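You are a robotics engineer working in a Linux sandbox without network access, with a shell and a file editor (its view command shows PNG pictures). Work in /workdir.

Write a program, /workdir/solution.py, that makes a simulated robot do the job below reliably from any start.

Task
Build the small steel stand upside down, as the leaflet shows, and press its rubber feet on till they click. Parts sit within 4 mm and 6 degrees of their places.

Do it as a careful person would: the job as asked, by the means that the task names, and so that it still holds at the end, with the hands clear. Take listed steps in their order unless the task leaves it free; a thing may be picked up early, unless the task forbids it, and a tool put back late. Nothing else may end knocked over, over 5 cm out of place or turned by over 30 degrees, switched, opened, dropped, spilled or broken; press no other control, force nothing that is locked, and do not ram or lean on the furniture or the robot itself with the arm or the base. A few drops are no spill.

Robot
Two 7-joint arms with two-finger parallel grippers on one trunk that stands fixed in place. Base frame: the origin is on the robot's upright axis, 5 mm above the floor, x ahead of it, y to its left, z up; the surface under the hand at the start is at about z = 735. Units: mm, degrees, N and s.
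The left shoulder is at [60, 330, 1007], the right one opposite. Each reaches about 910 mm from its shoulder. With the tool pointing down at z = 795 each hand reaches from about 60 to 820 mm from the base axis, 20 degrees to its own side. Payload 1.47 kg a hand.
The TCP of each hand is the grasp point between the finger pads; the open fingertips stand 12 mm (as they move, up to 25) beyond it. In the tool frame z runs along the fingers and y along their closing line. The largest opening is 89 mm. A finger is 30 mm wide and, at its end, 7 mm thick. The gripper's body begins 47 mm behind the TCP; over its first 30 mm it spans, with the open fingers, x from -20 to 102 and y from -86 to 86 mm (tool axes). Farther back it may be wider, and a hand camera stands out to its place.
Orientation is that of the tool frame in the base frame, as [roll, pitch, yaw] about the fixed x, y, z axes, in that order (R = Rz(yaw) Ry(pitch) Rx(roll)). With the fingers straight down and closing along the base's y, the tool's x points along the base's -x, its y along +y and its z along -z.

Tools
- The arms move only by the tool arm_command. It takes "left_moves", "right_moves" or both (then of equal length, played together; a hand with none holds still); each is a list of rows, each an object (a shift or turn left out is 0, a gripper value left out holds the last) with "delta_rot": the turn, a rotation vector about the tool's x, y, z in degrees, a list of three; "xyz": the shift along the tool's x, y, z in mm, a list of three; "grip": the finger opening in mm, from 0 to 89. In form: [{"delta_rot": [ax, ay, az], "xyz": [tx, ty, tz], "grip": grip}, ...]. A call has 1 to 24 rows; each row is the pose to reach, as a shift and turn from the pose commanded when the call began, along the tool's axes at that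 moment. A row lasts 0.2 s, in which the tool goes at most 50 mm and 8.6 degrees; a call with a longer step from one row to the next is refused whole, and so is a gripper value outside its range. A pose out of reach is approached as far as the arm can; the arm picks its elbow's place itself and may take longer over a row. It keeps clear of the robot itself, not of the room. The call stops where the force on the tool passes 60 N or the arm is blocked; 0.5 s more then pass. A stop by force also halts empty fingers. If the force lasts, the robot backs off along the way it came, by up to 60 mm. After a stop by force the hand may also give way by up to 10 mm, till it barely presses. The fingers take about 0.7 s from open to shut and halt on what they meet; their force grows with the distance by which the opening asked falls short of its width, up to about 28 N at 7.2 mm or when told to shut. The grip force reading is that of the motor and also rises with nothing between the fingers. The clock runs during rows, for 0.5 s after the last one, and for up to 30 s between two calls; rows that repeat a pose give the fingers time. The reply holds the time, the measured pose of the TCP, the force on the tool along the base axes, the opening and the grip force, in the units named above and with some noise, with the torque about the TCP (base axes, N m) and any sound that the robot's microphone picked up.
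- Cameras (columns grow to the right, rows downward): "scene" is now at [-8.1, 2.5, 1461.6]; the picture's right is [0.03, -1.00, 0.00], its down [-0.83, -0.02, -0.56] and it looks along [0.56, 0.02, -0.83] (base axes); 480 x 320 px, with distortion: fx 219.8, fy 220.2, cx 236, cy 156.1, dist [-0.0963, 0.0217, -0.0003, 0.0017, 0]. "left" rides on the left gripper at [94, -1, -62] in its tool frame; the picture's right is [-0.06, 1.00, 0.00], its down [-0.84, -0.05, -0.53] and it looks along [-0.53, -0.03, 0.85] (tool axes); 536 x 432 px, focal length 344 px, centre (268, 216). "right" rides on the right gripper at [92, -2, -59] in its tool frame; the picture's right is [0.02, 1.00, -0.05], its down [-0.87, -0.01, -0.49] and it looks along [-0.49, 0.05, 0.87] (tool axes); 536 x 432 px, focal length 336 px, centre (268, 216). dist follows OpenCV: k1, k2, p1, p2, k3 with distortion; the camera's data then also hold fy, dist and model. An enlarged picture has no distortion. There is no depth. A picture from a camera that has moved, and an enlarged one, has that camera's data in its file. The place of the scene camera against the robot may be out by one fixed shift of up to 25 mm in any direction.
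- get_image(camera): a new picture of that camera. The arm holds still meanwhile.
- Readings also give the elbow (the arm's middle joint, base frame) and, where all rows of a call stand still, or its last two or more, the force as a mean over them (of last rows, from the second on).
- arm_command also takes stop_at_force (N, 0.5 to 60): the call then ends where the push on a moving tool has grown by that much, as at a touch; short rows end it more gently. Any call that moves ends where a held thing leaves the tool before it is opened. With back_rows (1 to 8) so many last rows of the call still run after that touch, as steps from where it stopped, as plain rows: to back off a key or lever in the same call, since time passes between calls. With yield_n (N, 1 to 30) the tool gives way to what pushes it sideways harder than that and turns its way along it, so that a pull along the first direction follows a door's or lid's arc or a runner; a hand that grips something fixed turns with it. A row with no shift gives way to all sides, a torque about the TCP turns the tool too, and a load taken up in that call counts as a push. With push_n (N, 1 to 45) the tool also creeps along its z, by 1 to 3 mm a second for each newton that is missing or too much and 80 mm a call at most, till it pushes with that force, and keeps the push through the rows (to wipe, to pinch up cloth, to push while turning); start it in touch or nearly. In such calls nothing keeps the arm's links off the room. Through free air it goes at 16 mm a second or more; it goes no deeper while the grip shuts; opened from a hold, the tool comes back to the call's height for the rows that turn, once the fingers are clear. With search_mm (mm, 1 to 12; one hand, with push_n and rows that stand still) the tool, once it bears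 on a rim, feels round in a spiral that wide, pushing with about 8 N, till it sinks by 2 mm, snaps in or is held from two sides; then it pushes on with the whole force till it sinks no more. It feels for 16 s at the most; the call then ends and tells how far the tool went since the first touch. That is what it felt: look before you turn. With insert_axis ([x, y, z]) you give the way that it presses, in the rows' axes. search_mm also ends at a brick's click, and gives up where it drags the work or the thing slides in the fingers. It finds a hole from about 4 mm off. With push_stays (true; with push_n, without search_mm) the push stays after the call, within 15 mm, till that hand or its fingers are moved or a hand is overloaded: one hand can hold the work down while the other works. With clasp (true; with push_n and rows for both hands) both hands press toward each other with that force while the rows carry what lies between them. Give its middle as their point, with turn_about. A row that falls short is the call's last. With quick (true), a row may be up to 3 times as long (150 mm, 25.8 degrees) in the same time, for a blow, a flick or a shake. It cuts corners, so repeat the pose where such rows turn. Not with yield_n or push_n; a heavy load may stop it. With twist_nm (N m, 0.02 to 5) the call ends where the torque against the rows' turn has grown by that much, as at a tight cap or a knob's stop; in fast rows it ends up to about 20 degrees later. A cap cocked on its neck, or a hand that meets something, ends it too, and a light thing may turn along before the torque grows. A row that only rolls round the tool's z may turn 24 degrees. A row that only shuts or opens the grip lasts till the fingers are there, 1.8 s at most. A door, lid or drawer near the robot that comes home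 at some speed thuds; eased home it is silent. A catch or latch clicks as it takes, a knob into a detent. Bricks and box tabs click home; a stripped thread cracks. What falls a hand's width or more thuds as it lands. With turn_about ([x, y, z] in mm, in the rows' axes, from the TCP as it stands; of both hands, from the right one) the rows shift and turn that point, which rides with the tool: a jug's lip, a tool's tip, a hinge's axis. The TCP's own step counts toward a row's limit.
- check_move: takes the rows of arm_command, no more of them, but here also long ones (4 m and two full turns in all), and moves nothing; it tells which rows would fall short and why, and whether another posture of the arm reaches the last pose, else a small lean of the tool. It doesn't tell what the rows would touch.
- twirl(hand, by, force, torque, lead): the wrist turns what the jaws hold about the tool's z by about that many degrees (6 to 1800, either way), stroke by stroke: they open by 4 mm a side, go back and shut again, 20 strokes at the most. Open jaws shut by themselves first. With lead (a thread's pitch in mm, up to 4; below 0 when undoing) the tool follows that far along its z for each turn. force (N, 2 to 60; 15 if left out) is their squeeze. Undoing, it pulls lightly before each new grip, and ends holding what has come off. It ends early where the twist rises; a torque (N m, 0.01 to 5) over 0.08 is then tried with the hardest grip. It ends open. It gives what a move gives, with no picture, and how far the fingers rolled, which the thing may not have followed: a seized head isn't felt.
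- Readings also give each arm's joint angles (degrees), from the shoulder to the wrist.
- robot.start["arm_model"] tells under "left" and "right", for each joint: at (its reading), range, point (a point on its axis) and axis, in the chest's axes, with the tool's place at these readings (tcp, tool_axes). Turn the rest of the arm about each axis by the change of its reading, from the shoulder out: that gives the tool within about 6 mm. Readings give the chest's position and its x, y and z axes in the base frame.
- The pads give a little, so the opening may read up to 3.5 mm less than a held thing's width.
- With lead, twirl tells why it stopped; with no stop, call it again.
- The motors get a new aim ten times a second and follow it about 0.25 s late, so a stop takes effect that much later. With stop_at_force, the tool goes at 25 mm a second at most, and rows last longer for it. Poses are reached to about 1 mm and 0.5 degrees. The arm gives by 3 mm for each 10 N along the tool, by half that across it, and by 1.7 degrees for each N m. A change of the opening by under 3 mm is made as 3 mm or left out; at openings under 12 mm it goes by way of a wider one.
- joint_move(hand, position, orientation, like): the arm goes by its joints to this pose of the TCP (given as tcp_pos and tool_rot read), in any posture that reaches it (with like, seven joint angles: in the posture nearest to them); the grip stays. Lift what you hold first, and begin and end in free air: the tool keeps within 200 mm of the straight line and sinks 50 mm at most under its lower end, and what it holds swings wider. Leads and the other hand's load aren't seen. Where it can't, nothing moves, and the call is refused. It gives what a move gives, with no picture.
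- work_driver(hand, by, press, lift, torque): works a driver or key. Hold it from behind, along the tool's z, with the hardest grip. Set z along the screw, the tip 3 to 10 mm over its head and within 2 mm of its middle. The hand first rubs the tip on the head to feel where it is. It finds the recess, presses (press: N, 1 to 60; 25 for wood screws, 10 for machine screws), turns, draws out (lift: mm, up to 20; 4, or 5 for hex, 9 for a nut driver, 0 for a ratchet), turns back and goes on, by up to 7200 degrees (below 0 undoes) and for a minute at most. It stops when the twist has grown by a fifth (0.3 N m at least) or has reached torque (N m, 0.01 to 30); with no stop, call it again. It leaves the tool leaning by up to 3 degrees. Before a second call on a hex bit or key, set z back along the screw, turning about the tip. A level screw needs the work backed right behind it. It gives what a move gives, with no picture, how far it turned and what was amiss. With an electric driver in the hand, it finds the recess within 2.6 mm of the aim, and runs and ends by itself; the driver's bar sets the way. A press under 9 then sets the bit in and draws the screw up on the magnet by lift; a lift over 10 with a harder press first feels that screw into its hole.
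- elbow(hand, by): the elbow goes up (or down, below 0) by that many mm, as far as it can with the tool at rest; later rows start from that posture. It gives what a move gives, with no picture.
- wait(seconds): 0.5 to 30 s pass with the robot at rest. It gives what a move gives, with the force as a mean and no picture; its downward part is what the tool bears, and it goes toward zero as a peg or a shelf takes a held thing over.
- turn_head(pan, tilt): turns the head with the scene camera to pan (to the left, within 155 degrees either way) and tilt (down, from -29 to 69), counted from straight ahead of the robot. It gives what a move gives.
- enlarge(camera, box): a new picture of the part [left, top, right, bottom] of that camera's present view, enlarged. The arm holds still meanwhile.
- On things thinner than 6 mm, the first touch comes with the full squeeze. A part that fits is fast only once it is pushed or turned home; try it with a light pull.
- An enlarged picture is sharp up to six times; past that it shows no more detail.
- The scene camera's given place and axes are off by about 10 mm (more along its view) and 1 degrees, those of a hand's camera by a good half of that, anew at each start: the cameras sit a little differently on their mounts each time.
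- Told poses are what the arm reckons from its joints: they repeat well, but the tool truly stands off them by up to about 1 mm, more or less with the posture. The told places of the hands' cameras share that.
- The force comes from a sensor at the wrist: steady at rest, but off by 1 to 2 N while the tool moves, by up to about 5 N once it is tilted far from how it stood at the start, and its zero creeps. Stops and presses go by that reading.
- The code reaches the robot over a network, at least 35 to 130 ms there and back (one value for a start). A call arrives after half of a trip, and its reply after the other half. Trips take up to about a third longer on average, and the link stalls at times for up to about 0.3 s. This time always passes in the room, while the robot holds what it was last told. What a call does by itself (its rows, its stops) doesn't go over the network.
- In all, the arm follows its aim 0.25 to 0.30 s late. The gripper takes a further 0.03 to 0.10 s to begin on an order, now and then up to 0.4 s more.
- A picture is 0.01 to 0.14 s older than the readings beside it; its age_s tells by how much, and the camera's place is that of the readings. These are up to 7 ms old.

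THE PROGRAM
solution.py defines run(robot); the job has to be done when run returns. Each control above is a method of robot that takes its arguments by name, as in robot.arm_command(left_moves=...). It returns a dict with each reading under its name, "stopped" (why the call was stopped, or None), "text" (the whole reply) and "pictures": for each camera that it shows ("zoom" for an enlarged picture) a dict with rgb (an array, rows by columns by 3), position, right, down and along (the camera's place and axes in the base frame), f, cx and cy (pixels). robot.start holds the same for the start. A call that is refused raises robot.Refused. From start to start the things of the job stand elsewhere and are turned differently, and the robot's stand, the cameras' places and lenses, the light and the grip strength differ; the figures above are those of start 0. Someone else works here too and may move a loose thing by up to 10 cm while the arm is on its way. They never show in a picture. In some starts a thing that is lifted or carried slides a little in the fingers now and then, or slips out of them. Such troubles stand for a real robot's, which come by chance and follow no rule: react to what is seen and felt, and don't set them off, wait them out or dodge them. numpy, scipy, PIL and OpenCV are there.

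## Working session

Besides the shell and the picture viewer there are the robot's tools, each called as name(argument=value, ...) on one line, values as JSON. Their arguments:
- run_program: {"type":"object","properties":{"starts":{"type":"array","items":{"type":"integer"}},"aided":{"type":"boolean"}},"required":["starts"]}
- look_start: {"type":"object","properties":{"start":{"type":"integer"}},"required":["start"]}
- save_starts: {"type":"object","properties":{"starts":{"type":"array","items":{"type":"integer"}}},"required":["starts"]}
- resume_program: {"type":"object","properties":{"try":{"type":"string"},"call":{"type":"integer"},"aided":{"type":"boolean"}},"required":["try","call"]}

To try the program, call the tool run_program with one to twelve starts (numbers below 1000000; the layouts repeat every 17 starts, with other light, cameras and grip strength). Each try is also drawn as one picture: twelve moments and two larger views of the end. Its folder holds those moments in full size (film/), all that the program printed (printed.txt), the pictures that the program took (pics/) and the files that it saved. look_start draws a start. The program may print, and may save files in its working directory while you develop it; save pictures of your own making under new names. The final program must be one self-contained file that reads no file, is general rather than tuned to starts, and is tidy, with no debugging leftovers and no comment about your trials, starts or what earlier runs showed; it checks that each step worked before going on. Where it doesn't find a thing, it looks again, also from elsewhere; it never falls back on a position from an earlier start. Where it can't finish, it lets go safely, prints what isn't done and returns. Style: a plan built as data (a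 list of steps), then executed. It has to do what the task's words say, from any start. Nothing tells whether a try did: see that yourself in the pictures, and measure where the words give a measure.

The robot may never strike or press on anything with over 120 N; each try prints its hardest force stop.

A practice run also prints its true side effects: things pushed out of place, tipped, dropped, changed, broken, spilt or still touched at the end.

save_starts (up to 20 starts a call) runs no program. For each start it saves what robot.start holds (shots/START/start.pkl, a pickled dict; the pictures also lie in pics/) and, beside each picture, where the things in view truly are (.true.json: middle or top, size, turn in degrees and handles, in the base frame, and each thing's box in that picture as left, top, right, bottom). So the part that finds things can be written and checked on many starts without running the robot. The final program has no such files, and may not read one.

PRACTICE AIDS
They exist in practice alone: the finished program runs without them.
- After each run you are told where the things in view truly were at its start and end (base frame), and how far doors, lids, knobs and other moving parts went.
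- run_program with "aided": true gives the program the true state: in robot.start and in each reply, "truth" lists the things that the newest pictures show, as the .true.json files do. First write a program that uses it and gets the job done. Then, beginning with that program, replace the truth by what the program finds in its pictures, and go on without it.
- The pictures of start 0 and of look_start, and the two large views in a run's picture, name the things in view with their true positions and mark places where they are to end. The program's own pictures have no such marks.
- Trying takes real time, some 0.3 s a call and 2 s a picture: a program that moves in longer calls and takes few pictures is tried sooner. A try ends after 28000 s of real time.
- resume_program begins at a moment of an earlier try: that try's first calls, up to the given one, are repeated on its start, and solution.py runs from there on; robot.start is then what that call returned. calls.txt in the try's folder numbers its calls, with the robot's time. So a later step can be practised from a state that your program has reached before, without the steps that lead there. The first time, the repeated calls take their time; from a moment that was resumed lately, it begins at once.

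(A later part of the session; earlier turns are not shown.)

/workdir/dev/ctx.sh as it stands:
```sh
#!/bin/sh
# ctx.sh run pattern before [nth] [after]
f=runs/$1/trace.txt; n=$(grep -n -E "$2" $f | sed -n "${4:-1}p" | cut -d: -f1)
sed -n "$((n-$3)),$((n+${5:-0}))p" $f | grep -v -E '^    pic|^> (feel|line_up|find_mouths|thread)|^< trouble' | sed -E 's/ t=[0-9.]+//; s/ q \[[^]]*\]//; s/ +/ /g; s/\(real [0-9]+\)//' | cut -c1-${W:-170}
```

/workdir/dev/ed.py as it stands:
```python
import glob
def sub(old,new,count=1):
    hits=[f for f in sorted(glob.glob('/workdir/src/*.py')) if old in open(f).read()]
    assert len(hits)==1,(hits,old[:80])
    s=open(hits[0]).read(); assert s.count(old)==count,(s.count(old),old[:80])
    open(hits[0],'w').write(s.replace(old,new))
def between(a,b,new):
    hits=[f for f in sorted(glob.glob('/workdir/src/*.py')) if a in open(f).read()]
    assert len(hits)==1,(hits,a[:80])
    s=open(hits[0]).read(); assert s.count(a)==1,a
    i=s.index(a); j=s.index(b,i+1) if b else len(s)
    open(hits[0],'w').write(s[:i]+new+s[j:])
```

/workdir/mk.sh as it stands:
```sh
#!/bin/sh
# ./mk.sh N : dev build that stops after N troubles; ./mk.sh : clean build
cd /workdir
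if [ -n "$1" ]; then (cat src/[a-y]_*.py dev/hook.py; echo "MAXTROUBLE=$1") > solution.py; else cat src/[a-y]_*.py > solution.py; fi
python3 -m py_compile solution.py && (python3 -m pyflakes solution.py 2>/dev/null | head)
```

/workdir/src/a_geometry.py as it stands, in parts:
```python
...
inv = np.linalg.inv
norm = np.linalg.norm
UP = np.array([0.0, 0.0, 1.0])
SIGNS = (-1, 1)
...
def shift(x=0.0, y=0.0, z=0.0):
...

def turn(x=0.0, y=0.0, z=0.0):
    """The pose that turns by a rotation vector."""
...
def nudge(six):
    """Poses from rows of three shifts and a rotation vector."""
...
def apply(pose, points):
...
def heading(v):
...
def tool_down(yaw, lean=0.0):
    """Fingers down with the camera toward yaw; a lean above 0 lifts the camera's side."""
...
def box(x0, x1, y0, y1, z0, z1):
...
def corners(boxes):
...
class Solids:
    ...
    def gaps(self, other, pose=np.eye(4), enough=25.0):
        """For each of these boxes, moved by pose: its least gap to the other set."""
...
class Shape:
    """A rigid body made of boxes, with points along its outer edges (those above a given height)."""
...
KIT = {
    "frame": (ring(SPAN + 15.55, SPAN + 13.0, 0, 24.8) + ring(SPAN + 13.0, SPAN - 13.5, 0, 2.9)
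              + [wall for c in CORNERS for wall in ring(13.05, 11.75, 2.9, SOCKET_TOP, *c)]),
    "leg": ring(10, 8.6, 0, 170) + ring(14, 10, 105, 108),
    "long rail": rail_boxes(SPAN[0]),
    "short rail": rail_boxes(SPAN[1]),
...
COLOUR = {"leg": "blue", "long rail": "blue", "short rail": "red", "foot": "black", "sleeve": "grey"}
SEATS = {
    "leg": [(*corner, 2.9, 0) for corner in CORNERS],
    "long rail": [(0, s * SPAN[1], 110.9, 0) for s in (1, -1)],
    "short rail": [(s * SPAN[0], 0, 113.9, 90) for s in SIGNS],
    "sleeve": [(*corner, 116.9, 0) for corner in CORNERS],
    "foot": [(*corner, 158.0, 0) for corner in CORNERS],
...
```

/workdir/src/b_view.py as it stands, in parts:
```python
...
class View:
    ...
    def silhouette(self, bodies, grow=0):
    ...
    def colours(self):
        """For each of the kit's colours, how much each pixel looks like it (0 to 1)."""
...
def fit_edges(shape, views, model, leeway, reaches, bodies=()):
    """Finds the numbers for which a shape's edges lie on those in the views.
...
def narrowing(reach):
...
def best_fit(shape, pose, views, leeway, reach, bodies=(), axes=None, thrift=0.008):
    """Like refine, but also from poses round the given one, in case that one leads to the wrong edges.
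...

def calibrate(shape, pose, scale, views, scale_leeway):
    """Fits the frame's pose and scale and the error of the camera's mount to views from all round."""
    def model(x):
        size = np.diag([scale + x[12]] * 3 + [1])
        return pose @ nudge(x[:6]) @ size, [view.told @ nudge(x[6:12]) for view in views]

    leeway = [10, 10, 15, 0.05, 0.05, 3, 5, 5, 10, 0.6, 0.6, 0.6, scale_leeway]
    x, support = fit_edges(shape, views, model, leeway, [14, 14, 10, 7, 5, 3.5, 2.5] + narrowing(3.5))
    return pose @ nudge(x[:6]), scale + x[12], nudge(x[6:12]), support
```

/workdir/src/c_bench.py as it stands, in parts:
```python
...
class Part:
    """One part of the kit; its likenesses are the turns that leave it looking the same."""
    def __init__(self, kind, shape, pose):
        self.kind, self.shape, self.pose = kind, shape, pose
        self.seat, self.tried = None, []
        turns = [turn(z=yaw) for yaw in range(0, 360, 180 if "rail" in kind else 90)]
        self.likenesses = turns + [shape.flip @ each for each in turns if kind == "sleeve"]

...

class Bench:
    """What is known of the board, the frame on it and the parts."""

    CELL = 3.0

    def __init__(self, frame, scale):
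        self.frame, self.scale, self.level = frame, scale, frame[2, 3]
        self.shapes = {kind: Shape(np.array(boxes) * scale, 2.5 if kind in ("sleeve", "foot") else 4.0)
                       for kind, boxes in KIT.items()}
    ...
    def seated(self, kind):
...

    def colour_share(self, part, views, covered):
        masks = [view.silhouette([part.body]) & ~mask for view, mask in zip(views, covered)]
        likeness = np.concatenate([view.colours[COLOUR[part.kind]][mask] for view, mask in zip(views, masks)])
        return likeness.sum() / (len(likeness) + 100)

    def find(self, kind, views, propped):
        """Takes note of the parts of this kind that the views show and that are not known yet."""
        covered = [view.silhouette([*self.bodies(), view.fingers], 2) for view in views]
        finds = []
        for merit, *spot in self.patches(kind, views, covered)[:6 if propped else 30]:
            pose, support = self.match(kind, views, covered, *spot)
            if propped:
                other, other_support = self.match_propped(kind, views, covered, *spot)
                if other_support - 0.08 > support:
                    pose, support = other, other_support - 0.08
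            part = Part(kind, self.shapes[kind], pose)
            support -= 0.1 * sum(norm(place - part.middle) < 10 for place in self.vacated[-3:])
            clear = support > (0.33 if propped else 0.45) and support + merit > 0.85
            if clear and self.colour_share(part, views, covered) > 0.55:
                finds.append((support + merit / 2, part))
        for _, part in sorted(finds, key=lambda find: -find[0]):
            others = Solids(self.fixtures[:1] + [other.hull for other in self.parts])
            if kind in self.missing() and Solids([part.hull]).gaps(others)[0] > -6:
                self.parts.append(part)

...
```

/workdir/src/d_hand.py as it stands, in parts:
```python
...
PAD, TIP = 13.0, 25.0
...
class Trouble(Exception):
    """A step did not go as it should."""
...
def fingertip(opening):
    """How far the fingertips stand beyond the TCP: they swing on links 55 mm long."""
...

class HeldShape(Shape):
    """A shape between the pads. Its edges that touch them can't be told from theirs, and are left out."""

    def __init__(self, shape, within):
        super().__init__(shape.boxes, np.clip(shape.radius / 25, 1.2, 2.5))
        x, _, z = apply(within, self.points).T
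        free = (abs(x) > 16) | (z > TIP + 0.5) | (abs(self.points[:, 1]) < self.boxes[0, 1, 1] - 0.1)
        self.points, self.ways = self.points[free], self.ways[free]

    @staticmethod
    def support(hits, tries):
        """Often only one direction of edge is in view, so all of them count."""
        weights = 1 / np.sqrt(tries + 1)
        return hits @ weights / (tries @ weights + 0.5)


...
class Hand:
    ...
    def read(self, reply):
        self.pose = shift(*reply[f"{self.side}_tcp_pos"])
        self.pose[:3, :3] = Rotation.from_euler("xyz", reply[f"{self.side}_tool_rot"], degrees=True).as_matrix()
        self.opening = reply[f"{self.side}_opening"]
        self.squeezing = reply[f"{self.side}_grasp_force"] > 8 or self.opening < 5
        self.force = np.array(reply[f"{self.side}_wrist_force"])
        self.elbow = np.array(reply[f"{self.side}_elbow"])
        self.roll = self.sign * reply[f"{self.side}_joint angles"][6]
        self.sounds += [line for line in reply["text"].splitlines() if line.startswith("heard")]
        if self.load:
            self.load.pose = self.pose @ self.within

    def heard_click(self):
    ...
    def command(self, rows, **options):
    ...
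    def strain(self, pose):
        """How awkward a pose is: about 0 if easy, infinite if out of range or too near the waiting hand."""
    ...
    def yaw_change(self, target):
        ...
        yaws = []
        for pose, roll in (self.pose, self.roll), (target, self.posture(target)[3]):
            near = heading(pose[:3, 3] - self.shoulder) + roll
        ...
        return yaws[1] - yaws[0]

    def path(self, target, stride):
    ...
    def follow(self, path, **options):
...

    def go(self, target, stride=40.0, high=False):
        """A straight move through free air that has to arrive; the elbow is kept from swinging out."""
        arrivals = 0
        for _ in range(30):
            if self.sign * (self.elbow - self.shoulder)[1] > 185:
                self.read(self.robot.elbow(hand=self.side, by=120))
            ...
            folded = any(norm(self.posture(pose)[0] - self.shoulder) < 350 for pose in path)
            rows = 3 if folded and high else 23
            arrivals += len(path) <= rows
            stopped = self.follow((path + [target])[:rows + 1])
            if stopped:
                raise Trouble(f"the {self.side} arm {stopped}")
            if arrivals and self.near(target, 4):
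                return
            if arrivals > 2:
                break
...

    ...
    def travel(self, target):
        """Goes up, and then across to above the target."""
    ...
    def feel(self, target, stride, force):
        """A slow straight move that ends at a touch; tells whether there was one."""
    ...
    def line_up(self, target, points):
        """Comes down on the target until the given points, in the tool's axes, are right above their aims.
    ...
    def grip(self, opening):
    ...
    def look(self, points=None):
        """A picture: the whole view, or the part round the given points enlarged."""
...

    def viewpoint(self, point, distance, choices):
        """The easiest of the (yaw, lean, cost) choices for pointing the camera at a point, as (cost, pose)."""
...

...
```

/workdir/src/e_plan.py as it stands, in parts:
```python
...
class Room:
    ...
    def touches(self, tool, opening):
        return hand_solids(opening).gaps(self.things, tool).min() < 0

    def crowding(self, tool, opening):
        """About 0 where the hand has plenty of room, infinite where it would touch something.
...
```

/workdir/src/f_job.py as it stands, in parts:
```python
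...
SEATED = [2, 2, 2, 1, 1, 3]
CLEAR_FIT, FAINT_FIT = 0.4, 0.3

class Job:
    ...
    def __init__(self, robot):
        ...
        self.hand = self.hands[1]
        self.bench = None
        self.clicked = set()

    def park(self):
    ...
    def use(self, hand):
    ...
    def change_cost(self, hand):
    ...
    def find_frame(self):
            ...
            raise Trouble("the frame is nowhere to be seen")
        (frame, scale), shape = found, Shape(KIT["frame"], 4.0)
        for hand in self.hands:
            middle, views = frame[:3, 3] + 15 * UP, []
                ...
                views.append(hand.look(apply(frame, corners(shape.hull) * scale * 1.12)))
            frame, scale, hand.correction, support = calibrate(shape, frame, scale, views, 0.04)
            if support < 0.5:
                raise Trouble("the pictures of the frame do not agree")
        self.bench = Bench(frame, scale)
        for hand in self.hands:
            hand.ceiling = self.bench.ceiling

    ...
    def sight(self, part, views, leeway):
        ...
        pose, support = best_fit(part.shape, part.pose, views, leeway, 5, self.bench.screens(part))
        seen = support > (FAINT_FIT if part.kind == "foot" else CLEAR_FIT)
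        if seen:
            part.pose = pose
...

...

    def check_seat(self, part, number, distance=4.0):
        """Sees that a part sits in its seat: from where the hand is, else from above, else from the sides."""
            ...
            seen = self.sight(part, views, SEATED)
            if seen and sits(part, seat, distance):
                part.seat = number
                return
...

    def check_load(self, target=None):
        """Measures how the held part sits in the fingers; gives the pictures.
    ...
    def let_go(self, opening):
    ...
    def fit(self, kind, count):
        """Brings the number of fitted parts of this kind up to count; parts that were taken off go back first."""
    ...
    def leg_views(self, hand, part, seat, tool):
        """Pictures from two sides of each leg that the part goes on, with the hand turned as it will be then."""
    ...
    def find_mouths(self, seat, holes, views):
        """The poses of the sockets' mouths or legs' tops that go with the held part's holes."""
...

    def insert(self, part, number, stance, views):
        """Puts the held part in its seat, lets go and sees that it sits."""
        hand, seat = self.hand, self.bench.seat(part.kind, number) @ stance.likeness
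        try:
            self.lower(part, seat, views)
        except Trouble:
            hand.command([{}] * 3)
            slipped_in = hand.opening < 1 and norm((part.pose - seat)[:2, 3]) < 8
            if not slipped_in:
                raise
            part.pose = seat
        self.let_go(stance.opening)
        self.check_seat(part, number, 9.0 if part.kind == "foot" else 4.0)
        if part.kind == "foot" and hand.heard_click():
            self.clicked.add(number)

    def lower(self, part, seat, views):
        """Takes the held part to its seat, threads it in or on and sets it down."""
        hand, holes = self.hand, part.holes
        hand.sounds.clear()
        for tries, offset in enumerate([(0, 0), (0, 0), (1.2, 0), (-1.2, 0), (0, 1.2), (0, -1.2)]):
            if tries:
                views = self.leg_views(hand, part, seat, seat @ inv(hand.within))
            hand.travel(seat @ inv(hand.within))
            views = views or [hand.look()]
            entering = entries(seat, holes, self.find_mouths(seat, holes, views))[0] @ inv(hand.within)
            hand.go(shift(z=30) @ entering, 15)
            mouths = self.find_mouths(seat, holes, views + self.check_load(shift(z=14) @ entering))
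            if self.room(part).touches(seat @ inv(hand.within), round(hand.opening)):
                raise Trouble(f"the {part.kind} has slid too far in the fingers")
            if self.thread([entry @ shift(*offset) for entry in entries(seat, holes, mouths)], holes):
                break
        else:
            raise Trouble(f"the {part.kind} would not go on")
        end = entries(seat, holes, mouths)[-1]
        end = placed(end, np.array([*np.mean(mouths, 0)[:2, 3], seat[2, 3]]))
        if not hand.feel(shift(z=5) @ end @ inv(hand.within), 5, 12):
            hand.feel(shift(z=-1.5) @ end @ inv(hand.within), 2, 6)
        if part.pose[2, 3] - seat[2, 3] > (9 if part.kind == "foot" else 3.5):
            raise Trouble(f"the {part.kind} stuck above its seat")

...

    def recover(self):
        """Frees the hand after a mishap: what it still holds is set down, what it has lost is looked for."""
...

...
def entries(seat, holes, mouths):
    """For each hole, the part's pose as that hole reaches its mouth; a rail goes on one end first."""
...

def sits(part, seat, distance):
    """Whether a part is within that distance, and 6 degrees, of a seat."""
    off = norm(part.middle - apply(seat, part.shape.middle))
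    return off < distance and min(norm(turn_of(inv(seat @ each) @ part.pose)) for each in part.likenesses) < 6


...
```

```bash
cd /workdir/dev; cat > /tmp/p.py <<'E'
exec(open('/workdir/dev/ed.py').read())
between('def calibrate(',None,'''def calibrate(shape, pose, scale, views, correction, pivot=None):
    """Fits the frame's pose and scale and the error of the camera's mount to views from all round.

    A pivot is a point, in the camera's axes, that the given correction already gets right.
    """
    about = shift() if pivot is None else shift(*pivot)

    def corrected(x):
        return correction @ about @ nudge(x[6:12]) @ inv(about)

    def model(x):
        size = np.diag([scale + x[12]] * 3 + [1])
        return pose @ nudge(x[:6]) @ size, [view.told @ corrected(x) for view in views]

    leeway = [10, 10, 15, 0.05, 0.05, 3, *([5, 5, 10] if pivot is None else [0.01] * 3), 0.6, 0.6, 0.6, 0.04]
    x, support = fit_edges(shape, views, model, leeway, [14, 14, 10, 7, 5, 3.5, 2.5] + narrowing(3.5))
    return pose @ nudge(x[:6]), scale + x[12], corrected(x), support
''')
sub('''        (frame, scale), shape = found, Shape(KIT["frame"], 4.0)
''','''        (frame, scale), shape, results = found, Shape(KIT["frame"], 4.0), []
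''')
sub('''calibrate(shape, frame, scale, views, 0.04)
            if support < 0.5:
                raise Trouble("the pictures of the frame do not agree")
        self.bench = Bench(frame, scale)
''','''calibrate(shape, frame, scale, views, np.eye(4))
            pivot = hand.sight_fingers()
            frame, scale, hand.correction, support = calibrate(shape, frame, scale, views, hand.correction, pivot)
            if support < 0.5:
                raise Trouble("the pictures of the frame do not agree")
            results.append([*frame[:3, 3], heading(frame[:, 0]), scale])
        *place, yaw, scale = np.mean(results, 0)
        self.bench = Bench(shift(*place) @ turn(z=yaw), scale)
''')
sub('''hand.correction, support = calibrate(shape, frame, scale, views, np.eye(4))''','''hand.correction, _ = calibrate(shape, frame, scale, views, np.eye(4))''')
sub('''class HeldShape(Shape):''','''def fingertips(opening):
    """The two pads and the ends of the fingers, as the camera sees them."""
    half, tip = opening / 2, fingertip(opening)
    return Shape([box(-wide, wide, s * (half + inner), s * (half + outer), tip - 25, tip - short) for s in SIGNS
                  for wide, inner, outer, short in ((14.7, 0, 2, 0.5), (15.5, 2, 7, 0))], 1.5, above=tip - 14)


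class HeldShape(Shape):''')
sub('''    def viewpoint(self, point, distance, choices):''','''    def sight_fingers(self):
        """Corrects the camera's place by where it sees the fingertips; gives their place in its axes, if it does."""
        offsets = []
        for opening in 62, 52, 42:
            self.grip(opening)
            tips = fingertips(self.opening)
            view = self.look(apply(self.pose, corners(tips.hull + [[-20], [20]])))
            pose, support = best_fit(tips, self.pose, [view], [2, 2, 3, 0.01, 0.01, 0.01], 3.5)
            if support > 0.45:
                offsets.append((self.pose - pose)[:3, 3] @ view.pose[:3, :3])
        if not offsets:
            return None
        self.correction = self.correction @ shift(*np.median(offsets, 0))
        return apply(inv(self.mount), (0, 0, TIP))

    def viewpoint(self, point, distance, choices):''')
# posture
sub('''        self.roll = self.sign * reply[f"{self.side}_joint angles"][6]
''','''        self.joints = np.array(reply[f"{self.side}_joint angles"])
''')
sub('(self.pose, self.roll)','(self.pose, self.sign * self.joints[6])')
sub('''    def go(self, target, stride=40.0, high=False):
        """A straight move through free air that has to arrive; the elbow is kept from swinging out."""
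        arrivals = 0
        for _ in range(30):
''','''    def untwist(self):
        """Turns the shoulder back against the upper arm before they wind up; small steps keep the tool in place."""
        for _ in range(int(abs(self.joints[2]) // 22) if abs(self.joints[2]) > 50 else 0):
            like = self.joints + 22 * np.sign(self.joints[2]) * np.array([1, 0, -1, 0, 0, 0, 0])
            orientation = Rotation.from_matrix(self.pose[:3, :3]).as_euler("xyz", degrees=True)
            with contextlib.suppress(self.robot.Refused):
                self.read(self.robot.joint_move(hand=self.side, position=self.pose[:3, 3].tolist(),
                                                orientation=orientation.tolist(), like=like.tolist()))

    def go(self, target, stride=40.0, high=False):
        """A straight move through free air that has to arrive; the elbow is kept from swinging out."""
        arrivals = 0
        for _ in range(30):
            if high:
                self.untwist()
''')
sub('''            rows = 3 if folded and high else 23
''','''            rows = 23 if not high else 3 if folded else 10
''')
sub('''                raise Trouble(f"the {self.side} arm {stopped}")
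''','''                raise Trouble(f"the {self.side} arm {stopped}")
            if self.load and self.opening < 1:
                raise Trouble(f"the {self.load.kind} slipped out of the fingers")
''')
sub('''        seen = support > (FAINT_FIT if part.kind == "foot" else CLEAR_FIT)
''','''        coloured = part.kind != "sleeve" and colour_share(Part(part.kind, part.shape, pose), views) > 0.55
        seen = support > (FAINT_FIT if coloured else SURE_FIT)
''')
sub('CLEAR_FIT, FAINT_FIT = 0.4, 0.3','FAINT_FIT, CLEAR_FIT, SURE_FIT = 0.28, 0.4, 0.52')
between('    def colour_share(self, part, views, covered):','    def find(self','')
sub('''class Bench:''','''def colour_share(part, views, covered=None):
    """How much of the part's outline has its colour in the views, leaving out the pixels that are covered."""
    covered = covered or [view.silhouette([view.fingers]) for view in views]
    masks = [view.silhouette([part.body]) & ~mask for view, mask in zip(views, covered)]
    likeness = np.concatenate([view.colours[COLOUR[part.kind]][mask] for view, mask in zip(views, masks)])
    return likeness.sum() / (len(likeness) + 100)


class Bench:''')
sub('self.colour_share(part, views, covered)','colour_share(part, views, covered)')
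between('    def insert(self, part, number, stance, views):','    def recover(self):','''    def insert(self, part, number, stance, views):
        """Puts the held part in its seat, lets go and sees that it sits."""
        hand, seat = self.hand, self.bench.seat(part.kind, number) @ stance.likeness
        hand.sounds.clear()
        try:
            self.lower(part, seat, views)
        except Trouble:
            hand.command([{}] * 3)
            slipped_in = hand.opening < 1 and norm((part.pose - seat)[:2, 3]) < 8
            if not slipped_in:
                raise
        self.let_go(stance.opening)
        part.pose = seat
        self.check_seat(part, number)
        part.clicked = hand.heard_click()

    def lower(self, part, seat, views):
        """Takes the held part to its seat and puts it in; where it sticks, it looks again and tries a little aside."""
        hand, holes = self.hand, part.holes
        for tries, offset in enumerate([(0, 0), (0, 0), (1.3, 0), (-1.3, 0), (0, 1.2), (0, -1.2), (2.6, 0), (-2.6, 0)]):
            if tries:
                views = self.leg_views(hand, part, seat, seat @ inv(hand.within))
            hand.travel(seat @ inv(hand.within))
            views = views or [hand.look()]
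            entering = entries(seat, holes, self.find_mouths(seat, holes, views))[0] @ inv(hand.within)
            with contextlib.suppress(FellShort):
                hand.go(shift(z=30) @ entering, 15)
            mouths = self.find_mouths(seat, holes, views + self.check_load(shift(z=14) @ entering))
            poses = [entry @ shift(*offset) for entry in entries(seat, holes, mouths)]
            end = shift(z=seat[2, 3] - poses[-1][2, 3]) @ poses[-1]
            if self.room(part).touches(end @ inv(hand.within), round(hand.opening)):
                raise Trouble(f"the {part.kind} has slid too far in the fingers")
            if self.thread(poses) and self.slide_home(end):
                return
            if hand.feel(shift(z=poses[-1][2, 3] + 14 - part.pose[2, 3]) @ hand.pose, 5, 25):
                break
        raise Trouble(f"the {part.kind} would not go on")

    def thread(self, poses):
        """Lowers the held part's holes past the mouths, one after the other; tells whether it went."""
        hand, part = self.hand, self.hand.load
        rubbing = {"foot": 6, "sleeve": 4}.get(part.kind, 2)
        for pose in poses:
            tool = pose @ inv(hand.within)
            hand.line_up(shift(z=3.5) @ tool, apply(hand.within, part.holes))
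            free = hand.force[2]
            if hand.feel(shift(z=-5) @ tool, 2, rubbing + 3) or hand.force[2] - free > rubbing:
                return False
        self.check_load()
        return apply(part.pose, part.holes)[:, 2].max() < poses[-1][2, 3] - 2

    def slide_home(self, end):
        """Lowers the threaded part until it bears; tells whether it got far enough to be let go."""
        hand, part = self.hand, self.hand.load
        if not hand.feel(shift(z=5) @ end @ inv(hand.within), 5, 12):
            hand.feel(shift(z=-1.5) @ end @ inv(hand.within), 2, 6)
        return part.pose[2, 3] - end[2, 3] < {"foot": 6, "sleeve": 25}.get(part.kind, 4)

    def press(self, number):
        """Presses a foot home with the shut fingertips, a little harder each time, until it clicks."""
        self.fit("foot", len(SEATS["foot"]))
        foot = self.bench.seated("foot")[number]
        if foot.clicked:
            return
        top, room = apply(foot.pose, (0, 0, foot.shape.size[2])), self.room(foot)
        options = []
        for hand, yaw, lean in itertools.product(self.hands, range(0, 360, 30), (0, -8, 8, -16, 16)):
            tool = shift(*top) @ tool_down(yaw, lean) @ shift(x=15 * np.sign(lean), z=-fingertip(0))
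            cost = hand.strain(tool) + room.crowding(tool, 0) + abs(lean) / 6 + self.change_cost(hand) / 2
            options.append((cost + 0.7 * sum(tried.hand is hand for tried in foot.tried[1:]), hand, tool))
        _, hand, tool = min(options, key=first)
        foot.tried.append(foot.tried[0]._replace(hand=hand))
        self.use(hand).travel(tool)
        hand.grip(0)
        hand.go(shift(z=10) @ tool, 15)
        hand.sounds.clear()
        free = hand.force[2]
        for _ in range(14 if hand.feel(shift(z=-10) @ tool, 3, 6) else 0):
            lacking = 51 - (hand.force[2] - free)
            if hand.heard_click() or lacking < 2:
                break
            if hand.follow(hand.path(shift(z=hand.pose[2, 3] - tool[2, 3] - min(3.0, lacking / 6)) @ tool, 2)):
                break
        hand.command([{"xyz": (hand.pose[2, :3] * up).tolist()} for up in range(8, 49, 8)])
        foot.clicked = hand.heard_click()
        if not foot.clicked:
            self.check_seat(foot, number)
            raise Trouble("the foot did not click")

''')
sub('''        self.bench = None
        self.clicked = set()
''','''        self.bench = None
''')
sub('self.seat, self.tried = None, []','self.seat, self.clicked, self.tried = None, False, []')
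sub('''    def check_seat(self, part, number, distance=4.0):''','''    def check_seat(self, part, number):''')
sub('sits(part, seat, distance):\n                part.seat','sits(part, seat):\n                part.seat')
sub('''def sits(part, seat, distance):
    """Whether a part is within that distance, and 6 degrees, of a seat."""
    off = norm(part.middle - apply(seat, part.shape.middle))
    return off < distance and''','''def sits(part, seat):
    """Whether a part is within 4 mm and 6 degrees of a seat; a foot stands a little higher until it is pressed."""
    off = norm(part.middle - apply(seat, part.shape.middle) - 1.5 * UP * (part.kind == "foot"))
    return off < 4 and''')
sub('.gaps(self.things, tool).min() < 0','.gaps(self.things, tool).min() < -2')
E
python3 /tmp/p.py; grep -h 'heard: snap' ../runs/01[89]*/trace.txt | sed -E 's/.* F \[ *[^ ]+ +[^ ]+ +([^] ]+).*/\1/' | tr '\n' ' '; W=200 ./ctx.sh 2>/dev/null; cd ..; W=200 dev/ctx.sh 019_start45 '^> press 0' 0 1 9
```

```text
10.3 15.5 26.4 22.7 17.2 22.1 15.5 14.5 38.2 39.7 -0.5 11.5 19.3 1.2 -4.6 0.9 0.8 13.1 22.4 19.2 33.8 35.1 35.8 32.7 38.6 > press 0 
 r #975 [372. 28.8 982.8] tilt [ -1.7 -30.2] yaw 177.1 d386 ey-324 F [-0.7 -0.1 -0.7] o 41.2 
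 r #976 [519.3 19.2 981.2] tilt [-0.3 -7.5] yaw 21.7 d522 ey-241 F [-0.8 -0.6 -0.1] o 41.2 
 r #977 [567.8 18.3 978.4] tilt [0.1 0. ] yaw -30.2 d582 ey-203 F [-0.8 -0.1 -0.5] o 41.2 
 r #978 [567.9 18.3 978.3] tilt [0.1 0. ] yaw -30.2 d582 ey-203 F [-0.4 -0.3 -0.5] o 0.0 
 r #979 [568. 18.1 947.8] tilt [0.1 0. ] yaw -30.2 d571 ey-201 F [-0.5 -0.2 -0.5] o 0.0 
 r #980 [569. 17.6 938.9] tilt [ 0.3 -0.2] yaw -29.6 d568 ey-201 F [-0.6 -0.2 -0.5] o 0.0 ['heard: snap', 'stopped in row 7 (right hand): the force on the tool changed by as much as was asked; the ']
< feel True [ 0.74 -0.05 8.75] [ 0.35 -0.2 0.4 ]
 r #981 [568.3 17. 987.3] tilt [ 0.4 -0.3] yaw -29.7 d583 ey-206 F [-0.8 0.1 -0.6] o 0.0 
```

```bash
cd /workdir && ./mk.sh 12 && wc -l src/*.py solution.py && python3 -c "import ast;ast.parse(open('solution.py').read())"
```

```text
   225 src/a_geometry.py
   295 src/b_view.py
   234 src/c_bench.py
   279 src/d_hand.py
   159 src/e_plan.py
   498 src/f_job.py
  1750 solution.py
  3440 total
```

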